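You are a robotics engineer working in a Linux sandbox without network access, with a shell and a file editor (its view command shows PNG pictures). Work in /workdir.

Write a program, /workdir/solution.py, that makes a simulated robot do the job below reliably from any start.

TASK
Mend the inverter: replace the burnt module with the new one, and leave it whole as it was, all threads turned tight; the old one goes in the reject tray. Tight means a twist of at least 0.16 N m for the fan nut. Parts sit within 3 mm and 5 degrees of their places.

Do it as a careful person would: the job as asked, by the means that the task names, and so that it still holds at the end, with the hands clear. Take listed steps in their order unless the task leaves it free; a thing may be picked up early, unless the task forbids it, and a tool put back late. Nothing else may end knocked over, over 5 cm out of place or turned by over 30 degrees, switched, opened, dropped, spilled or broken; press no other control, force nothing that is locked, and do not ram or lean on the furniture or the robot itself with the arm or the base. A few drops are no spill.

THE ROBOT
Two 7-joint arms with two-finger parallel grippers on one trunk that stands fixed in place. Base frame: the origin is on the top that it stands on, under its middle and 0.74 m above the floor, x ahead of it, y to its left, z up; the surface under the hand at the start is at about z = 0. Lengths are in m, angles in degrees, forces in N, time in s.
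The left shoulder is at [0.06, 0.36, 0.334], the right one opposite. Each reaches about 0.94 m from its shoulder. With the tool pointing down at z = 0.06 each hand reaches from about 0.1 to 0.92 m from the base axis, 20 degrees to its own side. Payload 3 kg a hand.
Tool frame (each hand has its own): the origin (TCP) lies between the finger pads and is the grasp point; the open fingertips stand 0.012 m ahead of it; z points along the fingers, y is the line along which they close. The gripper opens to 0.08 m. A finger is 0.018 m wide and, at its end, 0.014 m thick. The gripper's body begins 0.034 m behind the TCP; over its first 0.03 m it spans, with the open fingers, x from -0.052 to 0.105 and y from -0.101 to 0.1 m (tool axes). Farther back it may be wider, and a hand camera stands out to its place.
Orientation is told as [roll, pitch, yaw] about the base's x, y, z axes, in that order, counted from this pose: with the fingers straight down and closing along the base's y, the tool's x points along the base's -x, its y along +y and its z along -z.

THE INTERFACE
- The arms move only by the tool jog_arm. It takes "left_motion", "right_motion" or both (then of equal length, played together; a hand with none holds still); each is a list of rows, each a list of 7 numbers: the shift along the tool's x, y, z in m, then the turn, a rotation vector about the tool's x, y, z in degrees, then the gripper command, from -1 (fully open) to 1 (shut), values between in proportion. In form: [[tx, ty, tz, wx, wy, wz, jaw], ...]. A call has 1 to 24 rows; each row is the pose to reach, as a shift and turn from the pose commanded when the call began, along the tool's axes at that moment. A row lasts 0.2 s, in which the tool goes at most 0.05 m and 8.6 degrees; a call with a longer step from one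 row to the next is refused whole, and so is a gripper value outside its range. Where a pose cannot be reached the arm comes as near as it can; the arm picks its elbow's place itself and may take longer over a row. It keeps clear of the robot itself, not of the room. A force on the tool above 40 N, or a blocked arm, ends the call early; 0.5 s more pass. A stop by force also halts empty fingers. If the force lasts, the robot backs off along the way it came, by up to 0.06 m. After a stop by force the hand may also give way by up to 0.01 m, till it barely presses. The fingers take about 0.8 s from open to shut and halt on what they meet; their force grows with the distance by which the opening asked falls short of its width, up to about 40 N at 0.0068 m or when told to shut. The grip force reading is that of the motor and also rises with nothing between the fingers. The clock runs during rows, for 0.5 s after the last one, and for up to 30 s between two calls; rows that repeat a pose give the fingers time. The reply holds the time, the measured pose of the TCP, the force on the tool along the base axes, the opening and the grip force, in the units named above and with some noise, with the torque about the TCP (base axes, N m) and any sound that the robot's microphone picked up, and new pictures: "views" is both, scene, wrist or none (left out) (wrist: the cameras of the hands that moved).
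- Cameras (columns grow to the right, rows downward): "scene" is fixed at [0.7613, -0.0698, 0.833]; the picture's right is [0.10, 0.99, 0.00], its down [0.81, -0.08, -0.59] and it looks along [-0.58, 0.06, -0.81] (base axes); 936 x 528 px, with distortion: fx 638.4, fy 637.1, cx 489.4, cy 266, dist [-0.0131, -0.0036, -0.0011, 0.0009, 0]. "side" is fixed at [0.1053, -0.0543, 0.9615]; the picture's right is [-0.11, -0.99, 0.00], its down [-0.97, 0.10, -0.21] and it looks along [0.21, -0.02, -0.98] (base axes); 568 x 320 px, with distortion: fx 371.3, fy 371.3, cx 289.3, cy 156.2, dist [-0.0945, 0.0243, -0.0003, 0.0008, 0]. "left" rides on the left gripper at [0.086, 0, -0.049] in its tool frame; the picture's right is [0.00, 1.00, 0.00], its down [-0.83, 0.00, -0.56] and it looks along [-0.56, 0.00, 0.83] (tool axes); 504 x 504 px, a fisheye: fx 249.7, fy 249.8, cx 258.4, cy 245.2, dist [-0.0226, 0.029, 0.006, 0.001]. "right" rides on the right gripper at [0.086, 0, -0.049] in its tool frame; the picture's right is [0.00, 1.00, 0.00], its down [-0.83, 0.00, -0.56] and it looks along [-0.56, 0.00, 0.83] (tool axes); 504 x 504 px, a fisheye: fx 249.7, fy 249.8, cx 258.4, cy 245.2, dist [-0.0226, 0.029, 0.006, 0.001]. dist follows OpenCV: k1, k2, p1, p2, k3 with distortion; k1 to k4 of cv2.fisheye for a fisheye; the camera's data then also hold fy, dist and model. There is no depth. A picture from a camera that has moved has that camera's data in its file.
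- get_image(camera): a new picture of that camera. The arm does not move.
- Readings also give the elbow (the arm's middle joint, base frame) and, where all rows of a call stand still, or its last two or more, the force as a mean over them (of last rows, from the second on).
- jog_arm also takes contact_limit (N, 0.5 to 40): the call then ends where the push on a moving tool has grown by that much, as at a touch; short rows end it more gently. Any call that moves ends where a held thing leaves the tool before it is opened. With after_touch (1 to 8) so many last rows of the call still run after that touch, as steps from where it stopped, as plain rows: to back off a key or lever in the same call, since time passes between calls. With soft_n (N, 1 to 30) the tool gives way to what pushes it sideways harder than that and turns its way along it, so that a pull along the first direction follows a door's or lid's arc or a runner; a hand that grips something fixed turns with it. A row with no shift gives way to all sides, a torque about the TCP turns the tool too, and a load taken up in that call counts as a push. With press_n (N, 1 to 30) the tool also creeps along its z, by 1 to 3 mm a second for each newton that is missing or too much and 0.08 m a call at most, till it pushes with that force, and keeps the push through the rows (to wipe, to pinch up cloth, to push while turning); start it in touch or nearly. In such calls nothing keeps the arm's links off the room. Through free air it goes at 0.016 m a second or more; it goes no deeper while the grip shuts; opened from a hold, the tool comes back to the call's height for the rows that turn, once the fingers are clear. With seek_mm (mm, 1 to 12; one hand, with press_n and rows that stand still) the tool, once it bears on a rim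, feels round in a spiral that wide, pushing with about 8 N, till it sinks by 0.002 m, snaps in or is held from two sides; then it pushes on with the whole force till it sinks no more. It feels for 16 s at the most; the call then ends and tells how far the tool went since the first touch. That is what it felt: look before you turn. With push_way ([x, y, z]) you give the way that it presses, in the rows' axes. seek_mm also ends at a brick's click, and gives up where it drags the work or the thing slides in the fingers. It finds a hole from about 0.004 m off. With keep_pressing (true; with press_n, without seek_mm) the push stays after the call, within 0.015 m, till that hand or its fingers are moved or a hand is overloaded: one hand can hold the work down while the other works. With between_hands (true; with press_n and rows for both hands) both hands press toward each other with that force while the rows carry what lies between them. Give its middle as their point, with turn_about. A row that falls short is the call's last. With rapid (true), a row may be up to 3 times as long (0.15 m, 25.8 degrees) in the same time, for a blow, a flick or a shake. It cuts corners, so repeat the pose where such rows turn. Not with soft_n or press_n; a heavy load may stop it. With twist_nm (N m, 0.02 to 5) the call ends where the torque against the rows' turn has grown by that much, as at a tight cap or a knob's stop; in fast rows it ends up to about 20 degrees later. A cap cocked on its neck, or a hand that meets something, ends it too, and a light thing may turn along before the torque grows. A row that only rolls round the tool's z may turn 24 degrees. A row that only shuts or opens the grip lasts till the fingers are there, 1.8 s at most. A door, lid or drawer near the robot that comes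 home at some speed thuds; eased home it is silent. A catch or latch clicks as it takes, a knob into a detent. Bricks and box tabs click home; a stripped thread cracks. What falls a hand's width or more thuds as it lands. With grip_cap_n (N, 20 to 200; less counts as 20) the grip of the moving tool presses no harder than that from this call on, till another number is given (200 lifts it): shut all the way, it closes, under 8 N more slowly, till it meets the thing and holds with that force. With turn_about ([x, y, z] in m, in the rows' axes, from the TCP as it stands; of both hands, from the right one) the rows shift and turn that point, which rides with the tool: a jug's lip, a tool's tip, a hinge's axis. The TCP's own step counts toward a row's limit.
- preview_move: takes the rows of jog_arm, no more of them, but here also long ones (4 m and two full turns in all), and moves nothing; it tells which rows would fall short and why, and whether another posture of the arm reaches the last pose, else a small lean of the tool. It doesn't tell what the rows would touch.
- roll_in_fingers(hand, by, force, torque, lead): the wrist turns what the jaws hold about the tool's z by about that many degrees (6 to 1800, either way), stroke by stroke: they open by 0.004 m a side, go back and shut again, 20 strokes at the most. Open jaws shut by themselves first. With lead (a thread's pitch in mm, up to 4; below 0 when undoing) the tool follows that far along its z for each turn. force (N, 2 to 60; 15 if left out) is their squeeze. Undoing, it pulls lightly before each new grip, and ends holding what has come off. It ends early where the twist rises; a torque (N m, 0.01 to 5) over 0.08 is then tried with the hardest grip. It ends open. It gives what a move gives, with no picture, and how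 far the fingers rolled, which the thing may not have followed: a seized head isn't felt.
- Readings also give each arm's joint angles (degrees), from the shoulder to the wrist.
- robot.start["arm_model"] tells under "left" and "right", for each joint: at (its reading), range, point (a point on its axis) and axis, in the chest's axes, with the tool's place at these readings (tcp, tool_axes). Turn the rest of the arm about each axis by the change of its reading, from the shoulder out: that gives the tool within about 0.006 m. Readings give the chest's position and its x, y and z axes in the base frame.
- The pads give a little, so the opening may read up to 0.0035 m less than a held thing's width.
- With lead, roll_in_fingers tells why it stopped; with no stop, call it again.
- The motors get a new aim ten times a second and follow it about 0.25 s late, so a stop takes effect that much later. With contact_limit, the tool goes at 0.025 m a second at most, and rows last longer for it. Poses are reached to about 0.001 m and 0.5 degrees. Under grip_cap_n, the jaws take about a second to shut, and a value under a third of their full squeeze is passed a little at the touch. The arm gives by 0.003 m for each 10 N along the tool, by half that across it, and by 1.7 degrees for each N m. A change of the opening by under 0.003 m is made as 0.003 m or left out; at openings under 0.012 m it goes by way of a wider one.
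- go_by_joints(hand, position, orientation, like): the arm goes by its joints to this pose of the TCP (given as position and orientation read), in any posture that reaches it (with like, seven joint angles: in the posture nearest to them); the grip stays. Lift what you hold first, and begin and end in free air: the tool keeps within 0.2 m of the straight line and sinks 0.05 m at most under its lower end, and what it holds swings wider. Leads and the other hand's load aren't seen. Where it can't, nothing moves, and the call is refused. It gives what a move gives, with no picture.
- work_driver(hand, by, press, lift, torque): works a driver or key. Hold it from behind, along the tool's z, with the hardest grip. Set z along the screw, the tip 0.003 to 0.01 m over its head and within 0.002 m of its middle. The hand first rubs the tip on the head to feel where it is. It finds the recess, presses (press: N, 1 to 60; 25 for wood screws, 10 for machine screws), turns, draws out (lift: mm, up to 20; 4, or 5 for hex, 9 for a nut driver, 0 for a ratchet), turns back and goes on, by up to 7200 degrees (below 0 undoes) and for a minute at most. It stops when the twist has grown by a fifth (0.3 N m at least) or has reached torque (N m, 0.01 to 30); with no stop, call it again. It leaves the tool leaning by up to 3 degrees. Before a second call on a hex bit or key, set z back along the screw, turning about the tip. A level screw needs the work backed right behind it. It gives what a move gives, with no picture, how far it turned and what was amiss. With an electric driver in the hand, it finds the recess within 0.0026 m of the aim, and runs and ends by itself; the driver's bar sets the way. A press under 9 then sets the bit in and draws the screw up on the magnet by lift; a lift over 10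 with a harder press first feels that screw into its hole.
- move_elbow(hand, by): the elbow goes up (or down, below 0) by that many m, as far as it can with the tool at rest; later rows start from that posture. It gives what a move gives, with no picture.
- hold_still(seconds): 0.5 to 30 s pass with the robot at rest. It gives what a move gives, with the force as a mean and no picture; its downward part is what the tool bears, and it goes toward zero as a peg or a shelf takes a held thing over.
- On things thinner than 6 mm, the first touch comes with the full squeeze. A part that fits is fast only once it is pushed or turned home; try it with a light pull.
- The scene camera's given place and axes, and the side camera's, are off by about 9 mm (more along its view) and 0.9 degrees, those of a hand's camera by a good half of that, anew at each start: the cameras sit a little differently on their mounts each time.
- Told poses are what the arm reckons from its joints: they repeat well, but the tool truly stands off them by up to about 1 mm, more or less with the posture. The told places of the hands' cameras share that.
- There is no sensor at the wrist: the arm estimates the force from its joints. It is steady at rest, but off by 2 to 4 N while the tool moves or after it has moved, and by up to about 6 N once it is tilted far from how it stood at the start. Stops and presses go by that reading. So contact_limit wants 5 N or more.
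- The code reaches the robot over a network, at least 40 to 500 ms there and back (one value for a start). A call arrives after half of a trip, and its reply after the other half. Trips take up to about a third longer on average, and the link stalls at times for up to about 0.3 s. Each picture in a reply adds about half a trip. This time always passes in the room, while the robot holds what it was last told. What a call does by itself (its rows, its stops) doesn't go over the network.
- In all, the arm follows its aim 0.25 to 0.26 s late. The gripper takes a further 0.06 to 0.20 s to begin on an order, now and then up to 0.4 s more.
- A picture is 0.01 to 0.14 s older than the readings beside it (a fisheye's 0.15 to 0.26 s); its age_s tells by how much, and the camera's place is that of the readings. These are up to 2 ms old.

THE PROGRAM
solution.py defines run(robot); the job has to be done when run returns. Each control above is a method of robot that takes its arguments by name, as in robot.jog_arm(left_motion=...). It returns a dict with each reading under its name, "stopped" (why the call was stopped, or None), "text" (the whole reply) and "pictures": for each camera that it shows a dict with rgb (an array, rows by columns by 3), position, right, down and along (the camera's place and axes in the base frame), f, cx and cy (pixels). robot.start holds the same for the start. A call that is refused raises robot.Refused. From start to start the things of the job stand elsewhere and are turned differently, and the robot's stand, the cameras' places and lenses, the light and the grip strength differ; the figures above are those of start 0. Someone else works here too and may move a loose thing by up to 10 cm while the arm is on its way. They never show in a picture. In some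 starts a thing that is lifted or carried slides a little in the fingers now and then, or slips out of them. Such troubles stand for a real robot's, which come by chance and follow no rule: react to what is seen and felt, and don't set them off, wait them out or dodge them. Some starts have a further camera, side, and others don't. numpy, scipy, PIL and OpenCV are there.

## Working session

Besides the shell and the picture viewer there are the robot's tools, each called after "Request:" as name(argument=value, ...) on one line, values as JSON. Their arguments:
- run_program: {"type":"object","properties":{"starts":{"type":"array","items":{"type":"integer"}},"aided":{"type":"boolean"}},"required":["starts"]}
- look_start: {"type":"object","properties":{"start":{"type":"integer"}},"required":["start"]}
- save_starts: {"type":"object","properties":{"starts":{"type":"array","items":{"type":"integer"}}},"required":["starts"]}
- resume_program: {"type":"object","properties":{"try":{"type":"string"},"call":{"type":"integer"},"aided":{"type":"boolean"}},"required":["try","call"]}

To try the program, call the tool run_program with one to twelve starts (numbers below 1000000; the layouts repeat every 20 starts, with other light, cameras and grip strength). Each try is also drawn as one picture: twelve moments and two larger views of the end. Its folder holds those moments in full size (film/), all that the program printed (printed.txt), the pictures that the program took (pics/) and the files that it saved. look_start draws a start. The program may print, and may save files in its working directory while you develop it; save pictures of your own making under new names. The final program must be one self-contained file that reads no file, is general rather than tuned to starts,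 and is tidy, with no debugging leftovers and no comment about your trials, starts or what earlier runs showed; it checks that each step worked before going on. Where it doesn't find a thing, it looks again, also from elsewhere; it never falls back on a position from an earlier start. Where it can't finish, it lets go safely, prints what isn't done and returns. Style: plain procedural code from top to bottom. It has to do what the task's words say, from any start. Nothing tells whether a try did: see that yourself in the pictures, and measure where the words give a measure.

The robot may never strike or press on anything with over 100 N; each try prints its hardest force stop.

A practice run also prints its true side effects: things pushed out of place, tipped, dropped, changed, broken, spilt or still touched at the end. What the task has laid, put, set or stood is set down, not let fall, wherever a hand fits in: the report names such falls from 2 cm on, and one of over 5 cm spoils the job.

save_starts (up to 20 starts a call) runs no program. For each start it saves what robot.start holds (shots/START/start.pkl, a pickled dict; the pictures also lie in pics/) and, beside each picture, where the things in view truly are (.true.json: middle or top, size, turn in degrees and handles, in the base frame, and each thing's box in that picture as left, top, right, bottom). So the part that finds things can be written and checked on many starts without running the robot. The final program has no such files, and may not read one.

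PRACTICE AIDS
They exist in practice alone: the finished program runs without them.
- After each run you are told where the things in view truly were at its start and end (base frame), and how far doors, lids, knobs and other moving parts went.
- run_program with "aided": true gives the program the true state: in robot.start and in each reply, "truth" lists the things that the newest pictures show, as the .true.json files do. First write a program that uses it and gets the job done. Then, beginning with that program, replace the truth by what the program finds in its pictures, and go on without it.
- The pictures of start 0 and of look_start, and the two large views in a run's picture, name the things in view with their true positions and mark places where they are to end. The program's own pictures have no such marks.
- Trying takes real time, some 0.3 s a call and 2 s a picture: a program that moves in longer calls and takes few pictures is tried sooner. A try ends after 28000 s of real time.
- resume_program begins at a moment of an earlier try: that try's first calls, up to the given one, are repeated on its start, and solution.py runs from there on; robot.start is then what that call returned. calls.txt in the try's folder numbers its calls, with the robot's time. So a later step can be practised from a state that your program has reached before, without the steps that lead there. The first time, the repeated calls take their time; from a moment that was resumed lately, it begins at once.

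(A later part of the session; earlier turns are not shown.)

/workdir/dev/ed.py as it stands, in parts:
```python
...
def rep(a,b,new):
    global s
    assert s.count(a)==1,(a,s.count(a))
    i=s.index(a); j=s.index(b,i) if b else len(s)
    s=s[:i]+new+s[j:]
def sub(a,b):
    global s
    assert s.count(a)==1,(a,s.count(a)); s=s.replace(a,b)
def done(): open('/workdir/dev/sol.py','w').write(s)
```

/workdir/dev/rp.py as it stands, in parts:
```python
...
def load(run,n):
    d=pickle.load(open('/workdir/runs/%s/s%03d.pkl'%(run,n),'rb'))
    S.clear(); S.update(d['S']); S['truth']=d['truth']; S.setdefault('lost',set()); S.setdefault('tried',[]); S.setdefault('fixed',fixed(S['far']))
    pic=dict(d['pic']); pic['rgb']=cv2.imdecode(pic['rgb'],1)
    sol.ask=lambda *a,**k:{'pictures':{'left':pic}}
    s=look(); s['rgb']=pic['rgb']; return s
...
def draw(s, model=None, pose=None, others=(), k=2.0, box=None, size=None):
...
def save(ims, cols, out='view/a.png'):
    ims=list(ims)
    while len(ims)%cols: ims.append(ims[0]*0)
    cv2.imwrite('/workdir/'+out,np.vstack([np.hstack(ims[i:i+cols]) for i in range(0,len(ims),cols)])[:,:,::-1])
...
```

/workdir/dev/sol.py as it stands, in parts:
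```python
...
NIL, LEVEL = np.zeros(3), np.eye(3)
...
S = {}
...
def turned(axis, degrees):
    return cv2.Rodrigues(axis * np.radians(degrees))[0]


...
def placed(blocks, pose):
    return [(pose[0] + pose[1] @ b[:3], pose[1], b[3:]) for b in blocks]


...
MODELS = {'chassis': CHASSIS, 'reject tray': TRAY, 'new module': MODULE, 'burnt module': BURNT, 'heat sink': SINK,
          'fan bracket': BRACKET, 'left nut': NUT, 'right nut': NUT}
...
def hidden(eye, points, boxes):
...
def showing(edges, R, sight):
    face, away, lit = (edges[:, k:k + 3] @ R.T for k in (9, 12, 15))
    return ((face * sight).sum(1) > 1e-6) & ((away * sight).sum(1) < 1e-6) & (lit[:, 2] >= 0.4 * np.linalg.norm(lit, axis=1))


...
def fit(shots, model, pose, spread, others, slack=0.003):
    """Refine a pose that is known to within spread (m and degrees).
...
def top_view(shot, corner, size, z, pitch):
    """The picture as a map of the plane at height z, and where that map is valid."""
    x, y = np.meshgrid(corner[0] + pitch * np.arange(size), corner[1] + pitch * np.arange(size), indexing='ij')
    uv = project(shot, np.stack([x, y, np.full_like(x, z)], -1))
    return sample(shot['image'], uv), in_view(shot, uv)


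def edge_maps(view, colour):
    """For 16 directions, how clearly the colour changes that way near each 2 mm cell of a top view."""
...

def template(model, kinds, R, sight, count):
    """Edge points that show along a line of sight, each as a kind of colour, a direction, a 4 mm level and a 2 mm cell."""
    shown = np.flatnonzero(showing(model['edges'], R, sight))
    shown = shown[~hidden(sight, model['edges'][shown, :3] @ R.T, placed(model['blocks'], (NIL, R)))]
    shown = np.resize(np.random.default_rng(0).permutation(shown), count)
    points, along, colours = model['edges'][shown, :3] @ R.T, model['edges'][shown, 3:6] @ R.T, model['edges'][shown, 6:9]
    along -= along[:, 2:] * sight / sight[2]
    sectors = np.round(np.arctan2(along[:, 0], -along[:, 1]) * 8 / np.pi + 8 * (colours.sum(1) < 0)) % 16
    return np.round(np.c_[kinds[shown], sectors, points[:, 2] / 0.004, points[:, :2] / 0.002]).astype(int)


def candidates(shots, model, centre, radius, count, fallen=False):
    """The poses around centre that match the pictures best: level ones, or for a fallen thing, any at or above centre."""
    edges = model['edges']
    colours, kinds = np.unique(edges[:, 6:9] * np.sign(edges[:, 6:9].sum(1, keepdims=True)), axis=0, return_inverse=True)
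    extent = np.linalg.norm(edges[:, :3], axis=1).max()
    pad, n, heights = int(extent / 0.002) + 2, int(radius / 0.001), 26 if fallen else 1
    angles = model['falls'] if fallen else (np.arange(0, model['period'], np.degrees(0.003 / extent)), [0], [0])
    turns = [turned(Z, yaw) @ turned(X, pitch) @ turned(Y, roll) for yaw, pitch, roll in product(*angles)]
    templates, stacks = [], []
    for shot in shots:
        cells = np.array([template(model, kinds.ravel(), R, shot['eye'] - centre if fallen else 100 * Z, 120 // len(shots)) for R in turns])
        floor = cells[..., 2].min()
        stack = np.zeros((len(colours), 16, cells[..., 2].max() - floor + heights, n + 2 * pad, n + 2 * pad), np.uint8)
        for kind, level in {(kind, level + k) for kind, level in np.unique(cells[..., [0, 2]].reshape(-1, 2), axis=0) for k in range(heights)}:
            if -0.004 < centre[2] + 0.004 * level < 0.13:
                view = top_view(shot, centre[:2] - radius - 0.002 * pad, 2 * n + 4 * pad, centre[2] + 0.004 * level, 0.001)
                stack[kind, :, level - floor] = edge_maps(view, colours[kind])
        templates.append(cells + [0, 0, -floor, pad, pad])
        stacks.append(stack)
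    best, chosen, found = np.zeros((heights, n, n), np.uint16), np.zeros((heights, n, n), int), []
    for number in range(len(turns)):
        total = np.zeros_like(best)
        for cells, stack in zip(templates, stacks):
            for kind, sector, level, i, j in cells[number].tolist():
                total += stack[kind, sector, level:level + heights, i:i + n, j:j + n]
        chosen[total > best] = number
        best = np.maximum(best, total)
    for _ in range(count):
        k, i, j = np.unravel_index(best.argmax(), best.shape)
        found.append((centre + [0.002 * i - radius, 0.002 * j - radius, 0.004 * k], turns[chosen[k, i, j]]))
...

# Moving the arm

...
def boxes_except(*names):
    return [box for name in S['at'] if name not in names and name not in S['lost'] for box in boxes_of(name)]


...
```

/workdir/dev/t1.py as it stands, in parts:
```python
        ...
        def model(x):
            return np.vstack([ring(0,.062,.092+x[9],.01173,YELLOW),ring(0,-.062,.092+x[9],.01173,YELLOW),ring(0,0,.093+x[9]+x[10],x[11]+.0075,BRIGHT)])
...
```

```bash
cd /workdir; sed -n 830,1223p dev/sol.py
```

```text
        close_on(name, span(model, grasp))
        S['tried'].clear()
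        return grasp
    raise Trouble(f'the {name} does not stay in its place')


def close_on(name, size):
    set_fingers(0, grip_cap_n=34 if name in NUTS else 200)
    if abs(width() - size) > 0.004:
        raise Trouble(f'the fingers did not close on the {name}')


def lift(name, grasp):
    """Draw the gripped thing out slowly, and unless the chassis comes with it, take it up to carrying height."""
    start, clearance = hand(), 0.042 if name == 'heat sink' and where(name)[0][2] > 0.04 else 0.012
    S['fitted'].discard(name)
    S['held'], S['grip'] = name, inverse(grasp)
    glide(raised(start, clearance), 20, 0.003)
    if S['reading']['left_force'][2] < -11:
        move(start, 0.002)
        S['held'] = None
        S['fitted'].add(name)
        raise Trouble(f'the {name} is fast on the chassis')
    rise()


def pick_up(name):
    lift(name, reach_for(name))


def let_go():
    if S['held']:
        S['at'][S['held']], S['held'] = where(S['held']), None
    set_fingers(max(S['opening'], width() + 0.014))
    if hand()[0][2] < CARRY - 0.02:
        move(backed_off(hand(), 0.02), 0.01)
    rise()


def set_down(pose):
    """Lower the held thing until it stands at this pose, let go, and see that it is there unless it is to topple."""
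    name, goal = S['held'], compose(pose, inverse(S['grip']))
    travel(goal)
    if not move(raised(goal, 0.015), 0.005, contact_limit=8) or feel_down(raised(goal, -0.005)) > 0.012:
        S['blocked'] += placed(MODELS[name]['blocks'], pose)
        raise Trouble(f'something is in the way of the {name}')
    let_go()
    if tilt_of(pose[1]) > ASKEW:
        S['lost'].add(name)
    elif find(name) > 0.03:
        raise Trouble(f'the {name} did not stay where it was put')


def free_spot(name):
    """Reserve a pose on the mat, near the chassis, where the hand can leave a part and take it again."""
    model = MODELS[name]
    grasp = inverse(S['grip']) if name == S['held'] else grasp_on(model)
    attitude, swing = stance(grasp), np.sign(lean_of(grasp[1] @ DOWN)) * (LEANS[0] - LEANS[1])
    again = compose((NIL, attitude.T), grasp_on(model)) if tilt_of(attitude) < 45 else compose((NIL, turned(grasp[1] @ Y, swing)), grasp)
    hands = [box for way_held in (grasp, again) for box in placed(hand_blocks(opening_for(model, way_held)), way_held)]
    corners = np.vstack([b[:3] + b[3:] * [i, j, 0] for b in model['blocks'] for i in (-1, 0, 1) for j in (-1, 0, 1)])
    reserved = [box for other, spot in S['spots'].items() if other != name for box in placed(MODELS[other]['blocks'], spot)]
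    solid, loose = boxes_except(name), boxes_except(name, 'chassis', *S['fitted']) + reserved + S['blocked']
    upright = [box for box in obstacles(name) + reserved if box[0][2] > 0]
    points = [np.array([0.01 * i, 0.01 * j - 0.5]) for i, j in np.argwhere(S['mat'][::2, ::2])]
    spots = [(point, yaw) for point in points if 0.32 < np.linalg.norm(point - SHOULDER) < 0.76 for yaw in range(-135, 181, 45)]
    spots.sort(key=lambda spot: np.linalg.norm(spot[0] - where('chassis')[0][:2]) + 0.0005 * abs(spot[1]))
    kept = [((S['spots'][name][0][:2], yaw_of(S['spots'][name][1])), 0.7)] if name in S['spots'] else []
    height = MAT - lowest(placed(model['blocks'], (NIL, attitude)))
    for (point, yaw), room in kept + [(spot, room) for room in (1, 0.4) for spot in spots]:
        pose = np.r_[point, height], turned(Z, yaw) @ attitude
        body = placed(model['blocks'], pose)
        cells = np.clip(np.round(((pose[0] + corners @ pose[1].T)[:, :2] + [0, 0.5]) / 0.005).astype(int), 0, 199)
        if (S['mat'][cells[:, 0], cells[:, 1]].all() and gap(body, loose) > 0.03 * room and gap(body, solid) > 0.018 * room
                and gap([(*compose(pose, box[:2]), box[2]) for box in hands], upright) > 0.008 * room and reachable(compose(pose, grasp))):
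            S['spots'][name] = pose
            return pose
    raise Trouble(f'there is no free spot for the {name}')


def lay_aside():
    """Take the held thing to a free spot, see that nothing has come there meanwhile, and set it down."""
    name = S['held']
    rise()
    spot = free_spot(name)
    for _ in range(4):
        shot = look_from(compose(spot, inverse(S['grip'])))
        see_in_hand(shot)
        for other in sorted(set(S['at']) - S['fitted'] - S['lost'] - {name, 'chassis'}):
            if np.linalg.norm(where(other)[0] - spot[0]) < 0.2:
                see(other, shot, 0.016) or see(other, shot, 0.14)
        planned, spot = spot, free_spot(name)
        if apart(planned, spot) < 0.02:
            break
    set_down(spot)


def held_true(name):
    """Whether the part sits in the fingers well enough to be fitted; a nut has to turn about its own axis."""
    if name in NUTS and (np.hypot(*S['grip'][0][:2]) > 0.0013 or tilt_of(S['grip'][1] @ DOWN) > 1):
        return False
    return apart(S['grip'], inverse(grasp_on(MODELS[name]))) < 0.01


def pick_up_true(name):
    """Pick a part up, laying it aside and taking it anew until it sits upright and square in the fingers."""
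    for _ in range(6):
        pick_up(name)
        if held_true(name):
            return
        lay_aside()
    raise Trouble(f'the {name} cannot be taken squarely')


def withdraw():
    """After a mishap: lay aside what is still held, or else open the fingers, go up, and count the part's place as unknown."""
    if S['held'] and width() > 0.01:
        glide(above(hand()), 20)
        lay_aside()
    else:
        S['lost'] |= S['handled'] - S['fitted']
        let_go()


def put_down_here():
    """As the last resort: lower what is held until it bears on something, and let go."""
    S['lost'] |= S['handled'] - S['fitted']
    if S['held']:
        with suppress(Trouble):
            move(raised(hand(), MAT - hand()[0][2]), 0.003, contact_limit=6)
    let_go()


# The steps of the repair

def holds_on():
    """Try the gripped part with a light pull."""
    height = hand()[0][2]
    nudge(-0.003)
    lifted = hand()[0][2] - height
    nudge(0.003)
    return lifted < 0.0016


def turn_nut(degrees):
    nudge(PITCH * degrees / 720, degrees)


def take_new_grip(name, degrees):
    """Open, go back over the last stroke and close again, following the thread."""
    set_fingers(opening_for(NUT, grasp_on(NUT)))
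    nudge(PITCH * degrees / 720, -degrees)
    close_on(name, span(NUT, grasp_on(NUT)))


def unscrew(name):
    reach_for(name, middle_yaw(where(name)[0]) - STROKE / 2)
    for stroke in range(12):
        turn_nut(-STROKE)
        if stroke >= 5 and not holds_on():
            return lift(name, grasp_on(NUT))
        take_new_grip(name, -STROKE)
    raise Trouble(f'the {name} does not come off')


def take_off(name):
    """Take a part off the inverter and lay it aside; one that has fallen out of the way or out of reach can wait."""
    if name in S['fitted'] or name in S['lost'] and search(name) and where(name)[0][2] > 0.05 and choose_grasp(name):
        (unscrew if name in NUTS and name in S['fitted'] else pick_up)(name)
        lay_aside()


def tidy_up():
    """Lay aside whatever has come to lie on the chassis or on another part, the uppermost first."""
    parts = set(SEATS) - S['fitted'] - {'burnt module'}
    for name in sorted(parts & S['lost']):
        find(name)
    for name in sorted(parts, key=lambda name: -where(name)[0][2]):
        if gap(boxes_of(name), boxes_except(name)) < 0.003:
            pick_up(name)
            lay_aside()


def place_in_tray(name):
    """A pose in the tray, level if it can be, that leaves room for the fingers and that the arm can reach."""
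    tray, options = levelled(where('reject tray'), MAT + 0.004 + MODULE['rest']), []
    for x, y, yaw, lean in product((0, 0.025, -0.025), (0, 0.01, -0.01), range(-180, 180, 30), (0, 20, -20)):
        pose = compose(tray, (np.array([x, y, 0.0004 * abs(lean)]), turned(Z, yaw) @ turned(X, lean)))
        goal = compose(pose, inverse(S['grip']))
        room = gap(placed(hand_blocks(width() + 0.014), goal) + placed([CASE], pose), obstacles(name))
        if room > 0.001:
            options.append((0.1 * np.hypot(x, y) + 0.001 * abs(lean) + 0.00001 * abs(wrist_turn(goal)) - min(room, 0.006), pose, goal))
    for _, pose, goal in sorted(options, key=lambda option: option[0]):
        if reachable(goal):
            return pose
    raise Trouble('the reject tray is out of reach')


def in_tray(name):
    return np.all(np.abs(compose(inverse(where('reject tray')), where(name))[0]) < [0.05, 0.04, 0.012])


def reject(name):
    if name in S['lost']:
        find(name)
    if name not in S['fitted'] and in_tray(name):
        return
    pick_up_true(name)
    for _ in range(4):
        pose = place_in_tray(name)
        shot = look_from(compose(pose, inverse(S['grip'])))
        see_in_hand(shot)
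        if find('reject tray', shot) < 0.005:
            return set_down(pose)
    raise Trouble('the reject tray does not stay in its place')


def line_up(name, height, offset, yaw):
    """Hold the part this high over its seat, seeing both it and the chassis."""
    def target():
        point, R = seat(name)
        return point + R @ np.r_[offset, height], R if yaw is None else turned(Z, yaw + 90)

    for _ in range(5):
        goal = compose(target(), inverse(S['grip']))
        if apart(raised(hand(), goal[0][2] - hand()[0][2]), goal) > 0.008:
            travel(goal)
        else:
            glide(goal)
            settle(goal)
        shot = look()
        if not see_in_hand(shot) or not held_true(name):
            raise Trouble(f'the {name} has shifted in the fingers')
        find('chassis', shot)
        if apart(where(name), target()) < 0.0015:
            return settle(compose(target(), inverse(S['grip'])))
    raise Trouble(f'the {name} could not be lined up')


OFFSETS = [0.0012 * np.array(offset) for offset in ((0, 0), (0, 0), (0, 1), (0, -1), (1, 0), (-1, 0))]


def lower_into_seat(name, height):
    for offset in OFFSETS:
        line_up(name, height, offset, None)
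        goal, left = raised(hand(), seat(name)[0][2] - where(name)[0][2] - 0.003), 1.0
        while left > 0.0045:
            before, left = left, feel_down(goal)
            if before - left < 0.001:
                break
        if left < 0.0062:
            return
        glide(raised(goal, height + 0.003), 20, 0.003)
    raise Trouble(f'the {name} does not go into its seat')


def press_home():
    """Push the module into its socket, a little harder each time, until it snaps in."""
    for steps in range(1, 11):
        nudge(0.001)
        if 'snap' in S['reading']['text']:
            break
    nudge(0.001 * (1 - steps))
    if not holds_on():
        raise Trouble('the new module does not snap in')


def fit_part(name):
    if name in S['fitted']:
        return
    pick_up_true(name)
    lower_into_seat(name, {'new module': 0.014, 'heat sink': 0.044, 'fan bracket': 0.014}[name])
    if name == 'new module':
        press_home()
    let_go()
    check_seated(name)
    S['fitted'].add(name)


def check_seated(name):
    shot = look()
    find('chassis', shot)
    find(name, shot)
    if np.linalg.norm(where(name)[0] - seat(name)[0]) > 0.0025 or angle_of(where(name)[1] @ seat(name)[1].T) > 4:
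        raise Trouble(f'the {name} does not sit right')


def start_nut(name):
    """Set the nut on its stud and turn it until the thread holds it."""
    pick_up_true(name)
    for offset in OFFSETS:
        line_up(name, 0.011, offset, middle_yaw(seat(name)[0]) + STROKE / 2)
        feel_down(raised(hand(), -0.009))
        nudge(0.001)
        turn_nut(STROKE)
        if holds_on():
            S['fitted'].add(name)
            S['strokes'][name] = 1
            return let_go()
        glide(raised(hand(), 0.008), 20)
    raise Trouble(f'the {name} does not catch the thread')


def run_down(name):
    """Screw the nut on until it is close to the bracket."""
    if name not in S['fitted']:
        start_nut(name)
    reach_for(name, middle_yaw(where(name)[0]) + STROKE / 2)
    for stroke in range(7 - S['strokes'][name]):
        if stroke:
            take_new_grip(name, STROKE)
        turn_nut(STROKE)
        S['strokes'][name] += 1
    if not holds_on():
        lift(name, grasp_on(NUT))
        raise Trouble(f'the {name} has come off again')
    let_go()


def stalls(name):
    """Turn the nut on a little; tell whether it stands still while the fingers ride over its corners twice."""
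    reach_for(name, -30)
    narrowest, corners, riding = width(), 0, False
    for _ in range(9):
        before = width()
        turn_nut(15)
        if riding and width() < before - 0.0003:
            narrowest, riding = width(), False
        narrowest = min(narrowest, width())
        if not riding and width() > narrowest + 0.0006:
            corners, riding = corners + 1, True
        if corners == 2:
            break
    let_go()
    return corners == 2


def tighten(names):
    """Tighten the nuts in turn, so that the heat sink stays level, until neither turns any further."""
    for _ in range(10):
        if all([stalls(name) for name in names]):
            return
    raise Trouble('the nuts do not come tight')


def inspect(names):
    travel((np.r_[where('chassis')[0][:2], CARRY], turned(Z, -90) @ DOWN))
    for name in names:
        check_seated(name)
    rise(0.25)


def attempt(step, *arguments):
    """Do a step, withdrawing and beginning it anew after a mishap; tell whether it got done."""
    for _ in range(6):
        try:
            step(*arguments)
            return True
        except Trouble as trouble:
            print('Mishap:', trouble)
            hopeless = isinstance(trouble, Missing)
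        for remedy in (withdraw, withdraw, put_down_here):
            try:
                remedy()
                break
            except Trouble as trouble:
                print('Mishap while withdrawing:', trouble)
        if hopeless:
            break
    return False


def carry_out(steps):
    """Do the steps in their order until one fails; give the names of those that are left."""
    for number, (_, *step) in enumerate(steps):
        if not attempt(*step):
            return [text for text, *_ in steps[number:]]
    return []


def run(robot):
    S.update(robot=robot, reading=robot.start, opening=0.08, at={}, lost=set(), held=None, grip=None, handled=set(), tried=[],
             spots={}, blocked=[], strokes={}, fitted={'burnt module', 'heat sink', 'fan bracket', *NUTS})
    steps = [('find the parts', survey)]
    steps += [(f'take off the {name}', take_off, name) for name in (*NUTS, 'fan bracket', 'heat sink')]
    steps += [('clear the chassis', tidy_up), ('put the burnt module in the reject tray', reject, 'burnt module')]
    steps += [(f'fit the {name}', fit_part, name) for name in ('new module', 'heat sink', 'fan bracket')]
    steps += [(f'screw on the {name}', run_down, name) for name in NUTS]
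    steps += [('tighten the nuts', tighten, NUTS), ('check the inverter', inspect, ('fan bracket', *NUTS))]
    left = carry_out(steps)
    if 0 < len(left) < len(steps):
        print(f'Could not {left[0]}; going through the steps once more.')
        left = carry_out(steps[1:])
    print('Not done: ' + '; '.join(left) if left else 'The inverter is mended.')
```

```bash
cd /workdir; cat dev/wrap.py; cat dev/h_drop2.py; cat dev/t20.py; cat dev/rp.py; cat dev/lg.sh; cat dev/ed.py; nproc
```

```text
# ---- dev wrapper ----
import pickle, time, sys, traceback
_f = open('log.txt', 'a', buffering=1)
_N = [0, 0]
def _w(*a): print(*a, file=_f)
def _r(x, n=4): return np.round(np.array(x, float), n).tolist()
def _p(pose): return '%s y%.1f t%.1f' % (_r(pose[0] * 1000, 1), yaw_of(pose[1]), tilt_of(pose[1]))
_ask = ask
def ask(control, **a):
    r = _ask(control, **a)
    _N[0] += 1
    if control == 'get_image':
        _N[1] += 1
        S['truth'] = r.get('truth', [])
        pic = {k: v for k, v in r['pictures']['left'].items()}
        pic['rgb'] = cv2.imencode('.png', pic['rgb'])[1]
        with open('s%03d.pkl' % _N[1], 'wb') as f:
            pickle.dump({'pic': pic, 'truth': S['truth'], 'S': {k: ({a: b for a, b in v.items() if a != 'pictures'} if k == 'reading' else v) for k, v in S.items() if k != 'robot'}}, f)
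        _w('  shot', _N[1])
    elif control == 'preview_move':
        _w('  preview', [l[:200] for l in r['text'].split('\n')][:2])
    else:
        extra = [l[:220] for l in r['text'].split('\n') if not l.startswith(('left', 'right', 'chest', 'time_s'))]
        _w('%d t%.0f %s n%d %s %s F%s T%s w%.1f %s %s %s' % (_N[0], r['time_s'], control[:3], len(a.get('left_motion', [])), _r(np.array(r['left_position']) * 1000, 1), r['left_orientation'], r['left_force'], r['left_ft_torque'][2], r['left_gripper_width'] * 1000, r['left_gripper_force'], str(np.round(r['left_joint angles']).astype(int).tolist()).replace(' ', ''), extra or ''))
    return r
_TN = {'chassis': 'inverter chassis', 'heat sink': 'finned heat sink', 'left nut': 'fan nut', 'right nut': 'fan nut'}
def _err(name):
    pose = where(name)
    c = [t for t in S.get('truth', []) if t['name'] == _TN.get(name, name) and 'centre' in t]
    if not c or pose is None: return ''
    p = pose[0] + (pose[1] @ [0.018, 0, 0.047] if name == 'chassis' else 0)
    t = min(c, key=lambda t: np.linalg.norm(t['centre'] - p))
    return 'err %s yaw %s tilt %s' % (_r((p - t['centre']) * 1000, 1), t['yaw'] + 90, t.get('tilt'))
_Q = []
_fit = fit
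def fit(*a, **k):
    r = _fit(*a, **k); _Q.append(round(float(r[1]), 2)); return r
_see = see
def see(name, shot, radius):
    _Q.clear(); t0 = time.process_time(); ok = _see(name, shot, radius)
    _w('  see', name, radius, ok, sorted(_Q)[::-1][:4], _p(where(name)) if ok else '', _err(name), '%.1fs' % (time.process_time() - t0))
    return ok
_sih = see_in_hand
def see_in_hand(shot):
    _Q.clear(); ok = _sih(shot)
    d = compose(grasp_on(MODELS[S['held']]), S['grip'])
    _w('  inhand', S['held'], ok, sorted(_Q)[::-1][:4], 'slide', _r(d[0] * 1000, 1), _r(Rot.from_matrix(d[1]).as_rotvec(degrees=True), 1), _p(where(S['held'])), _err(S['held']))
    return ok
def _show(r):
    if isinstance(r, tuple) and len(r) == 2 and isinstance(r[0], np.ndarray): return _p(r)
    if isinstance(r, tuple): return ' | '.join(_show(x) for x in r)
    return str(_r(r) if isinstance(r, (np.ndarray, float)) else r)
def _traced(fn):
    def g(*a, **k):
        _w('>>', fn.__name__, [_show(x) for x in a if not isinstance(x, dict)]); t0 = time.process_time()
        try:
            r = fn(*a, **k)
        except Trouble as t:
            _w('!!', fn.__name__, t); raise
        if r is not None or fn.__name__ == 'choose_grasp': _w('<<', fn.__name__, _show(r), '%.1fs' % (time.process_time() - t0))
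        if fn.__name__ == 'search' and r: _w('  found', _p(where(a[0])), _err(a[0]))
        if fn.__name__ == 'choose_grasp' and r:
            g0 = compose(where(a[0]), r[1]); M = g0[1] @ DOWN
            _w('  grasp', _r(g0[0] * 1000, 1), 'lean %.0f roll %.0f wrist %.0f rel %.0f stance %.0f' % (lean_of(M), np.degrees(np.arcsin(M[2, 1])), wrist_turn(g0), lean_of(r[0][1] @ DOWN), tilt_of(stance(r[0]))))
        return r
    return g
for _n in 'survey calibrate take_off reject fit_part run_down start_nut stalls inspect withdraw free_spot choose_grasp line_up press_home set_down holds_on place_in_tray check_seated lay_aside put_down_here examine search tidy_up pick_up_true'.split():
    globals()[_n] = _traced(globals()[_n])
_run = run
def run(robot):
    try:
        _run(robot)
    except Exception:
        _w(traceback.format_exc()); raise
    _w('mount', _r(S['mount'][:3] * 1000, 2), _r(np.degrees(S['mount'][3:]), 2))
    import resource
    print('time', S['reading']['time_s'], 'cpu %.0f' % time.process_time(), 'MB', resource.getrusage(0).ru_maxrss // 1024)

_jog = jog
_D = {'n': 0, 'rng': None}
_P = {'heat sink': .10, 'fan bracket': .14, 'new module': .16, 'burnt module': .16, 'left nut': .09, 'right nut': .09}
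def jog(rows, **options):
    if _D['rng'] is None:
        st = S['robot'].start; _D['rng'] = np.random.default_rng(int(abs(st['left_position'][0] * 1e4 + st['right_position'][1] * 1e5)) + SEED)
    rng = _D['rng']
    if S['held'] and _D['n'] < 4 and np.linalg.norm(rows[-1][:3]) > 0.03 and width() > 0.015 and rng.random() < _P[S['held']] * (1.6 if abs(rows[-1][2]) < .02 else .7):
        _D['n'] += 1
        _jog(rows[:rng.integers(1, len(rows) + 1)], **options)
        _w('DROP', S['held'], _p(where(S['held']))); print('DROP', S['held'])
        S['reading'] = ask('jog_arm', left_motion=[[0, 0, 0, 0, 0, 0, 1 - min(.08, width() + .008) / .04]] * 2)
        return _jog([[0, 0, 0, 0, 0, 0, 1]])
    return _jog(rows, **options)
from rp import *
CASES=[('026_start2',30,'heat sink',(.3501,.2095),(.35,.208,.023),0),('026_start15',34,'heat sink',(.3314,.1417),(.323,.147,.05),28),('026_start18',29,'heat sink',(.3098,.0267),(.334,.01,.061),42),
('026_start13',26,'burnt module',(.3387,-.2407),(.319,-.252,.022),180),('026_start12',16,'fan bracket',(.3836,-.011),(.398,-.023,.047),130),('026_start5',16,'fan bracket',(.3845,-.0611),(.393,-.072,.046),137),
('026_start4',16,'fan bracket',(.3356,-.0106),(.342,-.044,.047),90)]
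if __name__=='__main__':
  for run,n,name,place,p,tilt in CASES[:4]:
    shots=[load(run,n+k) for k in range(3)]; model=MODELS[name]; others=boxes_except(name); t0=time.time()
    st=candidates(shots,model,np.r_[place,.007],.07,40,True); print(run,name,'%.0fs'%(time.time()-t0))
    for k,s in enumerate(st[:10]):
        t0=time.time(); f=fit(shots,model,s,np.array([.005,.005,.005,15,15,15]),others,.005)
        print('  ',((s[0]-p)*1e3).round(),Rot.from_matrix(s[1]).as_euler('ZXY',degrees=True).round(),'->',((f[0][0]-p)*1e3).round(),Rot.from_matrix(f[0][1]).as_euler('ZXY',degrees=True).round(),round(f[1],2),f[2]//3,'%.2fs'%(time.time()-t0), round(gap([(s[0], LEVEL, NIL)], others),3))
import sys,time,pickle,glob; sys.path.insert(0,'/workdir/dev')
import sol
from sol import *
_fit=sol.fit; Q=[]
def _f(*a,**k):
    r=_fit(*a,**k); Q.append(round(float(r[1]),2)); return r
sol.fit=_f
sol.reachable=lambda g: abs(wrist_turn(g))<152
def load(run,n):
    d=pickle.load(open('/workdir/runs/%s/s%03d.pkl'%(run,n),'rb'))
    S.clear(); S.update(d['S']); S['truth']=d['truth']; S.setdefault('lost',set()); S.setdefault('tried',[]); S.setdefault('fixed',fixed(S['far']))
    pic=dict(d['pic']); pic['rgb']=cv2.imdecode(pic['rgb'],1)
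    sol.ask=lambda *a,**k:{'pictures':{'left':pic}}
    s=look(); s['rgb']=pic['rgb']; return s
def truth(name): return [t for t in S['truth'] if t['name']==name]
def draw(s, model=None, pose=None, others=(), k=2.0, box=None, size=None):
    im=s['rgb']
    if size:
        c=project(s,pose[0][None])[0]; x0,y0=np.clip(c-size/2,0,504-size).astype(int); box=(x0,y0,x0+size,y0+size)
    box=box or (0,0,504,504)
    im=cv2.resize(im[box[1]:box[3],box[0]:box[2]],None,fx=k,fy=k,interpolation=cv2.INTER_CUBIC)
    if model:
        P,_,off=match(s,model['edges'],pose,placed(model['blocks'],pose)+list(others),2)
        for p,o in zip(project(s,P),off): cv2.circle(im,tuple(np.round((p-box[:2]+.5)*k-.5).astype(int).tolist()),1,(0,255,0) if abs(o)<.9 else (255,0,0),-1)
    return im
def save(ims, cols, out='view/a.png'):
    ims=list(ims)
    while len(ims)%cols: ims.append(ims[0]*0)
    cv2.imwrite('/workdir/'+out,np.vstack([np.hstack(ims[i:i+cols]) for i in range(0,len(ims),cols)])[:,:,::-1])
def fixed(far): return placed([BENCH,*TRUNK,block(far-.185,0,.15,1,-.1,MAT)],(NIL,LEVEL))+placed([LEAFLET],(far*X,turned(Y,20)))
#!/bin/bash
# usage: lg.sh run [from] [to]  -- condensed log
grep -v "jog n1[23] \|  preview \['every\|  shot\|holds_on" /workdir/runs/$1/log.txt | sed -n "${2:-1},${3:-9999}p" | sed "s/\[[-0-9,]*\] *$//; s/'stopped: the push on the tool grew[^']*'/TOUCH/" | cut -c1-${W:-200}
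s=open('/workdir/dev/sol.py').read()
def rep(a,b,new):
    global s
    assert s.count(a)==1,(a,s.count(a))
    i=s.index(a); j=s.index(b,i) if b else len(s)
    s=s[:i]+new+s[j:]
def sub(a,b):
    global s
    assert s.count(a)==1,(a,s.count(a)); s=s.replace(a,b)
def done(): open('/workdir/dev/sol.py','w').write(s)
2
```

```bash
cd /workdir/dev; cat > e1.py <<'EOF'
from ed import *
rep("def template(", "# Moving the arm", '''def template(model, kinds, R, sight, count):
    """How many edge points show along a line of sight, and a sample: each a kind of colour, a direction, a 4 mm level and a 2 mm cell."""
    shown = np.flatnonzero(showing(model['edges'], R, sight))
    shown = shown[~hidden(sight, model['edges'][shown, :3] @ R.T, placed(model['blocks'], (NIL, R)))]
    drawn = np.resize(np.random.default_rng(0).permutation(shown), count)
    points, along, colours = model['edges'][drawn, :3] @ R.T, model['edges'][drawn, 3:6] @ R.T, model['edges'][drawn, 6:9]
    along -= along[:, 2:] * sight / sight[2]
    sectors = np.round(np.arctan2(along[:, 0], -along[:, 1]) * 8 / np.pi + 8 * (colours.sum(1) < 0)) % 16
    return len(shown), np.round(np.c_[kinds[drawn], sectors, points[:, 2] / 0.004, points[:, :2] / 0.002]).astype(int)


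def candidates(shots, model, centre, radius, count, fallen=False):
    """The poses around centre that match the pictures best: level ones, or for a fallen thing, any at or above centre."""
    edges = model['edges']
    colours, kinds = np.unique(edges[:, 6:9] * np.sign(edges[:, 6:9].sum(1, keepdims=True)), axis=0, return_inverse=True)
    extent = np.linalg.norm(edges[:, :3], axis=1).max()
    pad, n, heights = int(extent / 0.002) + 2, int(radius / 0.001), 26 if fallen else 1
    angles = model['falls'] if fallen else (np.arange(0, model['period'], np.degrees(0.003 / extent)), [0], [0])
    turns = [turned(Z, yaw) @ turned(X, pitch) @ turned(Y, roll) for yaw, pitch, roll in product(*angles)]
    templates, stacks, weights = [], [], 0
    for shot in shots:
        sight = shot['eye'] - centre if fallen else 100 * Z
        shown, cells = map(np.array, zip(*(template(model, kinds.ravel(), R, sight, 120 // len(shots)) for R in turns)))
        floor, weights = cells[..., 2].min(), weights + shown
        stack = np.zeros((len(colours), 16, cells[..., 2].max() - floor + heights, n + 2 * pad, n + 2 * pad), np.uint8)
        for kind, level in {(kind, level + k) for kind, level in np.unique(cells[..., [0, 2]].reshape(-1, 2), axis=0) for k in range(heights)}:
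            if -0.004 < centre[2] + 0.004 * level < 0.13:
                view = top_view(shot, centre[:2] - radius - 0.002 * pad, 2 * n + 4 * pad, centre[2] + 0.004 * level, 0.001)
                stack[kind, :, level - floor] = edge_maps(view, colours[kind])
        templates.append(cells + [0, 0, -floor, pad, pad])
        stacks.append(stack)
    best, chosen, found = np.zeros((heights, n, n), np.float32), np.zeros((heights, n, n), int), []
    for number in range(len(turns)):
        total = np.zeros((heights, n, n), np.uint16)
        for cells, stack in zip(templates, stacks):
            for kind, sector, level, i, j in cells[number].tolist():
                total += stack[kind, sector, level:level + heights, i:i + n, j:j + n]
        score = total * np.float32(weights[number] ** POW if fallen else 1)
        chosen[score > best] = number
        best = np.maximum(best, score)
    for _ in range(count):
        k, i, j = np.unravel_index(best.argmax(), best.shape)
        found.append((centre + [0.002 * i - radius, 0.002 * j - radius, 0.004 * k], turns[chosen[k, i, j]]))
        best[max(0, k - 2):k + 3, max(0, i - 2):i + 3, max(0, j - 2):j + 3] = 0
    return found


''')
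sub("S = {}\n", "S = {}\nPOW = 0.25\n")
done()
EOF
python3 e1.py; (timeout 560 python3 t20.py 2>&1 | cut -c1-170)
```

```text
026_start2 heat sink 50s
   [ 0. -1.  0.] [44.  0.  0.] -> [-0.  0.  0.] [45.  0. -0.] 0.94 286 0.06s 0.062
   [ 2.  2. 24.] [ 44.   0. -60.] -> [ 4.  2. 25.] [ 45.   0. -61.] 0.34 3 0.05s 0.064
   [-2. -5. 20.] [44.  0. 45.] -> [-2. -4. 21.] [45.  0. 45.] 0.38 21 0.06s 0.058
   [12. -9. 24.] [ 44.   0. -60.] -> [12. -7. 25.] [ 45.   0. -61.] 0.31 -10 0.05s 0.054
   [-2.  9. 24.] [ 44. -10. -60.] -> [-1.  9. 25.] [ 44.  -9. -61.] 0.23 -44 0.04s 0.072
   [24.  7. -8.] [ 44.   0. -60.] -> [25.  6. -7.] [ 45.   0. -61.] 0.37 14 0.04s 0.07
   [16. 17. -8.] [ 40.   0. -60.] -> [18. 16. -7.] [ 41.   1. -61.] 0.26 -31 0.05s 0.08
   [ 8. -3. 28.] [ 48. -10. -60.] -> [ 4.  1. 26.] [ 47.  -7. -60.] 0.28 -22 0.06s 0.06
   [ 22. -18.  24.] [ 44.   0. -60.] -> [ 22. -17.  25.] [ 44.  -0. -61.] 0.31 -8 0.06s 0.044
   [32. -1. -8.] [ 44.   0. -60.] -> [32. -1. -7.] [ 45.  -0. -61.] 0.33 0 0.05s 0.062
026_start15 heat sink 51s
   [ 2. -1.  1.] [ 20. -10. -30.] -> [ 0. -1. -0.] [ 20. -15. -25.] 0.94 284 0.05s 0.03
   [0. 5. 1.] [ 20. -20. -30.] -> [-0.  0. -0.] [ 20. -15. -25.] 0.79 213 0.05s 0.03
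   [ 14.   9. -11.] [ 20. -10. -75.] -> [ 15.   6. -10.] [ 21.  -5. -74.] 0.25 -24 0.04s 0.018
   [ 20.   1. -11.] [ 20.   0. -75.] -> [ 20.   1. -13.] [ 18.  -3. -75.] 0.3 -11 0.04s 0.018
   [ 26.  -5. -11.] [ 28. -10. -75.] -> [25. -6. -9.] [ 26. -11. -75.] 0.22 -32 0.04s 0.018
   [ 22. -13.   1.] [ 16. -10. -75.] -> [ 22. -13.   1.] [ 17. -11. -75.] 0.25 -25 0.04s 0.012
   [14.  3. -3.] [ 20. -20. -75.] -> [15.  3. -5.] [ 20. -18. -74.] 0.32 -4 0.03s 0.026
   [ 28. -23.  -7.] [ 20.   0. -75.] -> [ 29. -24.  -7.] [ 19.  -5. -75.] 0.28 -15 0.03s 0.005
   [20.  1.  5.] [ 16. -10. -75.] -> [19.  4.  3.] [ 16. -10. -75.] 0.21 -35 0.04s 0.025
   [ 8.  5. -7.] [ 16. -10. -60.] -> [ 9.  2. -7.] [ 15. -10. -59.] 0.26 -33 0.05s 0.022
026_start18 heat sink 48s
   [-10. -11. -34.] [  4. -10.  75.] -> [-10.  -6. -37.] [ 3. -6. 72.] 0.32 -3 0.03s -0.001
   [-16.  -7.  14.] [-0. 30. 75.] -> [-17.  -6.  13.] [-2. 30. 78.] 0.24 -28 0.04s 0.031
   [-14.  -9.  -6.] [-0. 30. 75.] -> [-15. -10.  -4.] [ 0. 27. 77.] 0.26 -19 0.03s 0.011
   [-12.   7.   2.] [176.  10. -75.] -> [-13.   6.   3.] [175.   8. -75.] 0.24 -27 0.03s 0.019
   [-14.  -7. -22.] [ -0. -20.  75.] -> [-14.  -6. -22.] [ -2. -16.  75.] 0.23 -27 0.03s -0.002
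   [-20. -23.  22.] [-0. 20. 75.] -> [-20. -26.  23.] [-1. 22. 81.] 0.26 -19 0.03s 0.039
   [-0.  5. 14.] [176. -10. -75.] -> [-3.  2.  1.] [175. -13. -70.] 0.2 -40 0.03s 0.027
   [-16. -13.  18.] [-0. 20. 75.] -> [-17.  -7.  18.] [-2. 23. 78.] 0.26 -21 0.04s 0.035
   [ 2. -9.  6.] [ 4. 20. 75.] -> [  2. -11.   6.] [ 2. 29. 74.] 0.26 -11 0.03s 0.023
   [-0. 13. 10.] [176.   0. -75.] -> [ 0. 15. 13.] [176.   1. -77.] 0.3 -9 0.04s 0.023
026_start13 burnt module 22s
   [-0. -3. -3.] [ 120.   22. -158.] -> [ 0. -1.  0.] [ 115.   21. -160.] 0.4 7 0.03s 0.03
   [-6. 55.  1.] [  90.   -0. -112.] -> [-7. 54.  4.] [  89.   -0. -119.] 0.39 10 0.03s 0.022
   [-18.  55.   1.] [  90.   -0. -112.] -> [-15.  54.   4.] [  89.    1. -120.] 0.38 7 0.03s 0.022
   [56. 25.  1.] [ 45. -68.  45.] -> [57. 28. -7.] [ 35. -75.  33.] 0.28 -9 0.03s 0.002
   [-12.  55.   1.] [  90.   -0. -112.] -> [-14.  54.   3.] [  89.    1. -120.] 0.37 5 0.02s 0.022
   [58.  5.  9.] [ -0.   0. 158.] -> [61.  8.  5.] [   0.    0. -180.] 0.38 5 0.02s 0.018
   [-16.  17.   1.] [ 90.   0. 112.] -> [-16.  18.   2.] [ 90.   0. 113.] 0.35 2 0.03s 0.01
   [-16.  13.  13.] [ 90.   0. 180.] -> [-17.  14.   7.] [  91.    3. -176.] 0.39 6 0.03s 0.013
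   [-24.  55.   1.] [  90.   -0. -112.] -> [-21.  54.   4.] [  90.   -0. -119.] 0.39 10 0.03s 0.022
   [-22.   5.  17.] [  -0.    0. -157.] -> [-24.   8.   8.] [   3.   -5. -174.] 0.38 5 0.03s 0.019
```

```bash
cd /workdir/dev; cat > t21.py <<'EOF'
from rp import *
ims=[]
for run,n in (('026_start18',29),('026_start13',26)):
    for k in range(3):
        s=load(run,n+k); ims.append(draw(s,k=1.2))
    print([t for t in S['truth'] if t['name'] in('finned heat sink','burnt module')])
save(ims,3)
EOF
python3 t21.py
```

```text
[{'name': 'finned heat sink', 'centre': [0.334, 0.01, 0.061], 'size': [0.148, 0.05, 0.03], 'yaw': -91.0, 'tilt': 42, 'foot_top_z': [0.023, 0.099]}, {'name': 'burnt module', 'centre': [0.304, -0.006, 0.035], 'size': [0.05, 0.036, 0.02], 'yaw': -90.0, 'tilt': 0, 'foot_top_z': [0.025, 0.045]}]
[{'name': 'finned heat sink', 'centre': [0.36, 0.239, 0.023], 'size': [0.148, 0.05, 0.03], 'yaw': -90.0, 'tilt': 0, 'foot_top_z': [0.008, 0.038]}, {'name': 'burnt module', 'centre': [0.319, -0.252, 0.022], 'size': [0.05, 0.036, 0.02], 'yaw': -148.0, 'tilt': 180, 'foot_top_z': [0.012, 0.032]}]
```

View /workdir/view/a.png

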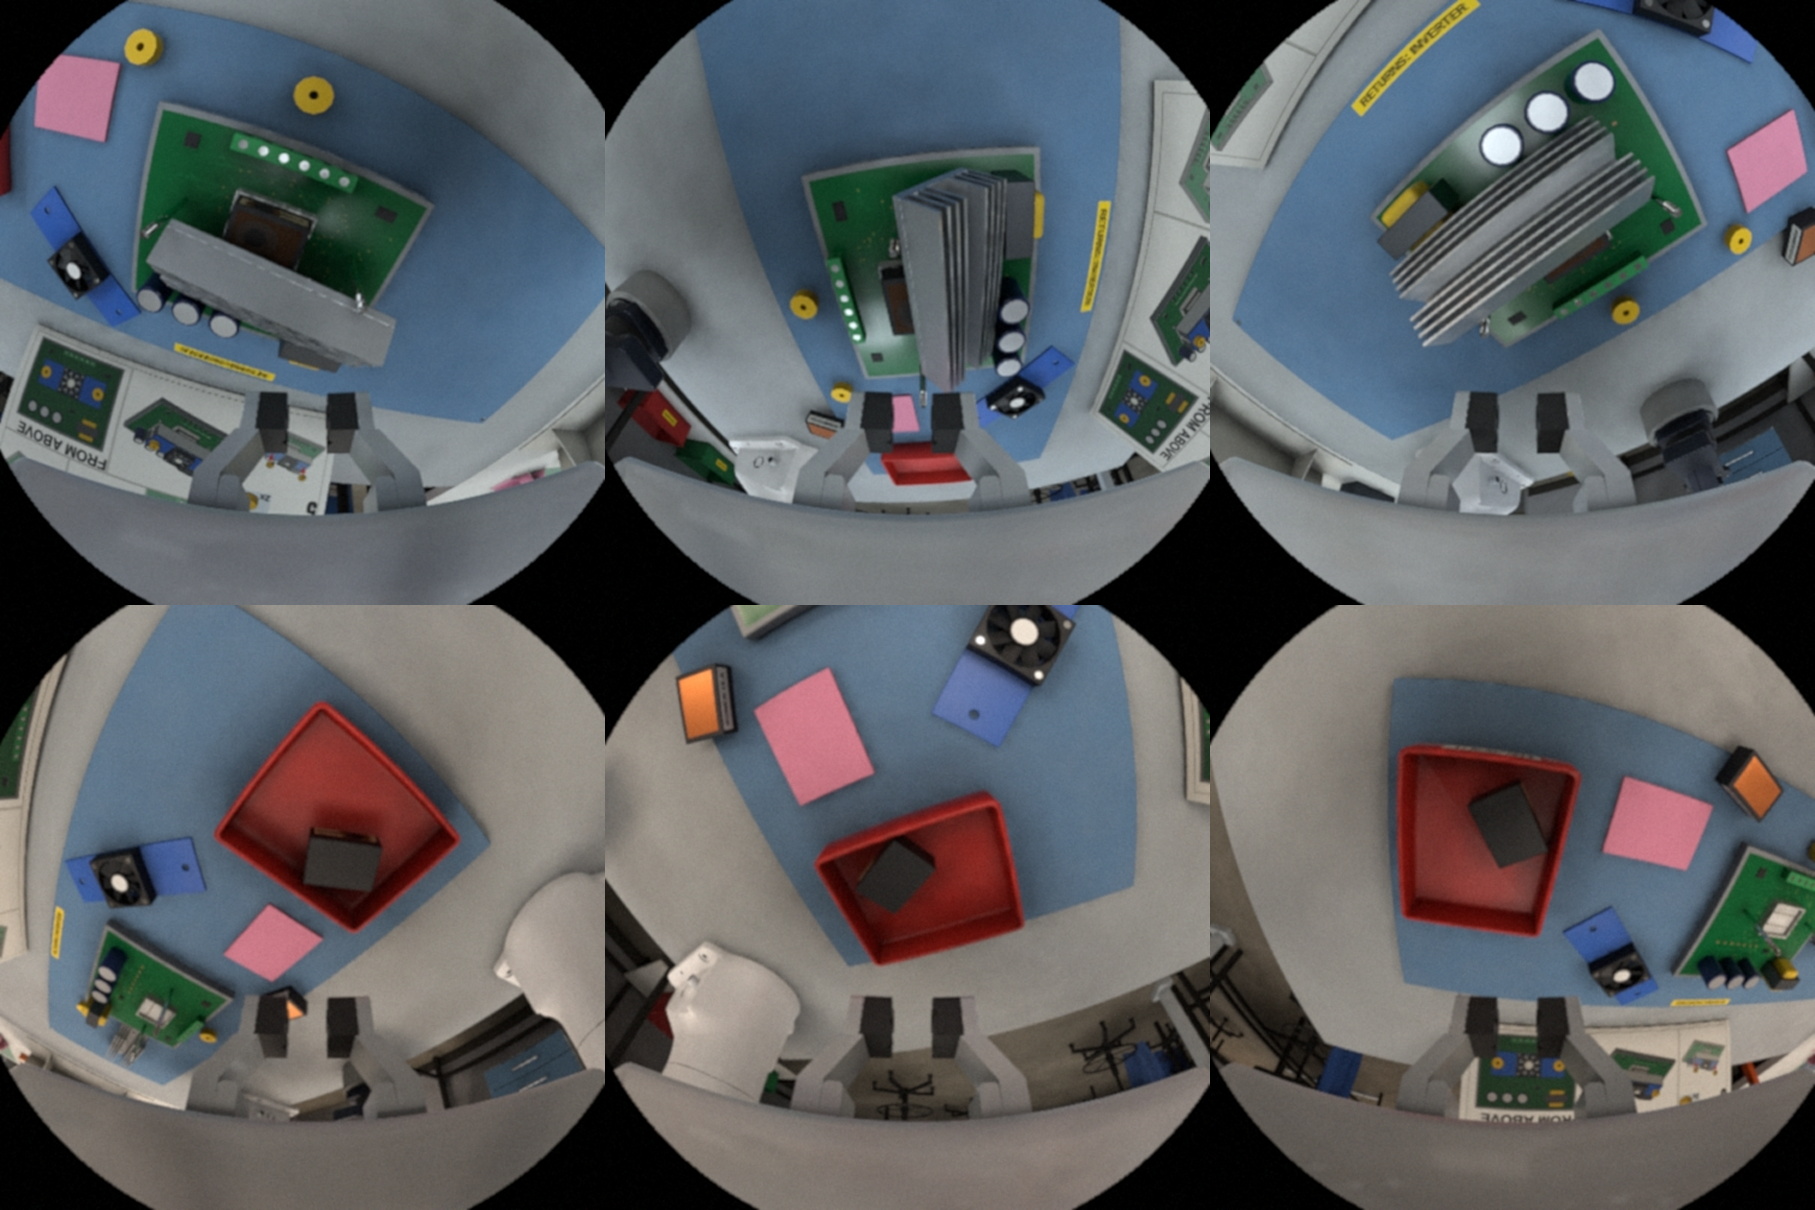

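```bash
cd /workdir/dev; cat > t21.py <<'EOF'
from rp import *
ims=[]
sp=np.array([.005,.005,.005,15,15,15])
for run,n,name,sts in (('026_start18',29,'heat sink',[(np.array([.334,.01,.061]),turned(Z,-1)@turned(X,p)@turned(Y,r)) for p,r in ((0,42),(10,40),(-10,40),(15,40),(-15,40),(20,37),(-20,37))]),
   ('026_start13',26,'burnt module',[(np.array([.319,-.252,.022]),turned(Z,-58)@turned(X,180))])):
    shots=[load(run,n+k) for k in range(3)]; m=MODELS[name]; o=boxes_except(name)
    fs=[fit(shots,m,s,sp,o,.005) for s in sts]
    for f in fs: print(name,(f[0][0]*1e3).round(),Rot.from_matrix(f[0][1]).as_euler('ZXY',degrees=True).round(),round(f[1],2),f[2]//3)
    f=max(fs,key=lambda f:f[2])
    for s in shots: ims.append(draw(s,m,f[0],o,k=2.4,size=250))
save(ims,3)
EOF
python3 t21.py
```

```text
heat sink [334.  10.  61.] [-2.  8. 41.] 0.66 140
heat sink [334.  10.  61.] [-2.  8. 41.] 0.66 142
heat sink [334.   8.  62.] [ -1. -10.  43.] 0.21 -52
heat sink [334.  10.  61.] [-2.  8. 41.] 0.66 141
heat sink [334.   8.  63.] [  1. -12.  42.] 0.27 -29
heat sink [334.   8.  61.] [-3. 13. 41.] 0.4 27
heat sink [333.  11.  63.] [ -1. -15.  39.] 0.19 -63
burnt module [ 319. -252.   22.] [ 123.   -1. -178.] 0.66 40
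```

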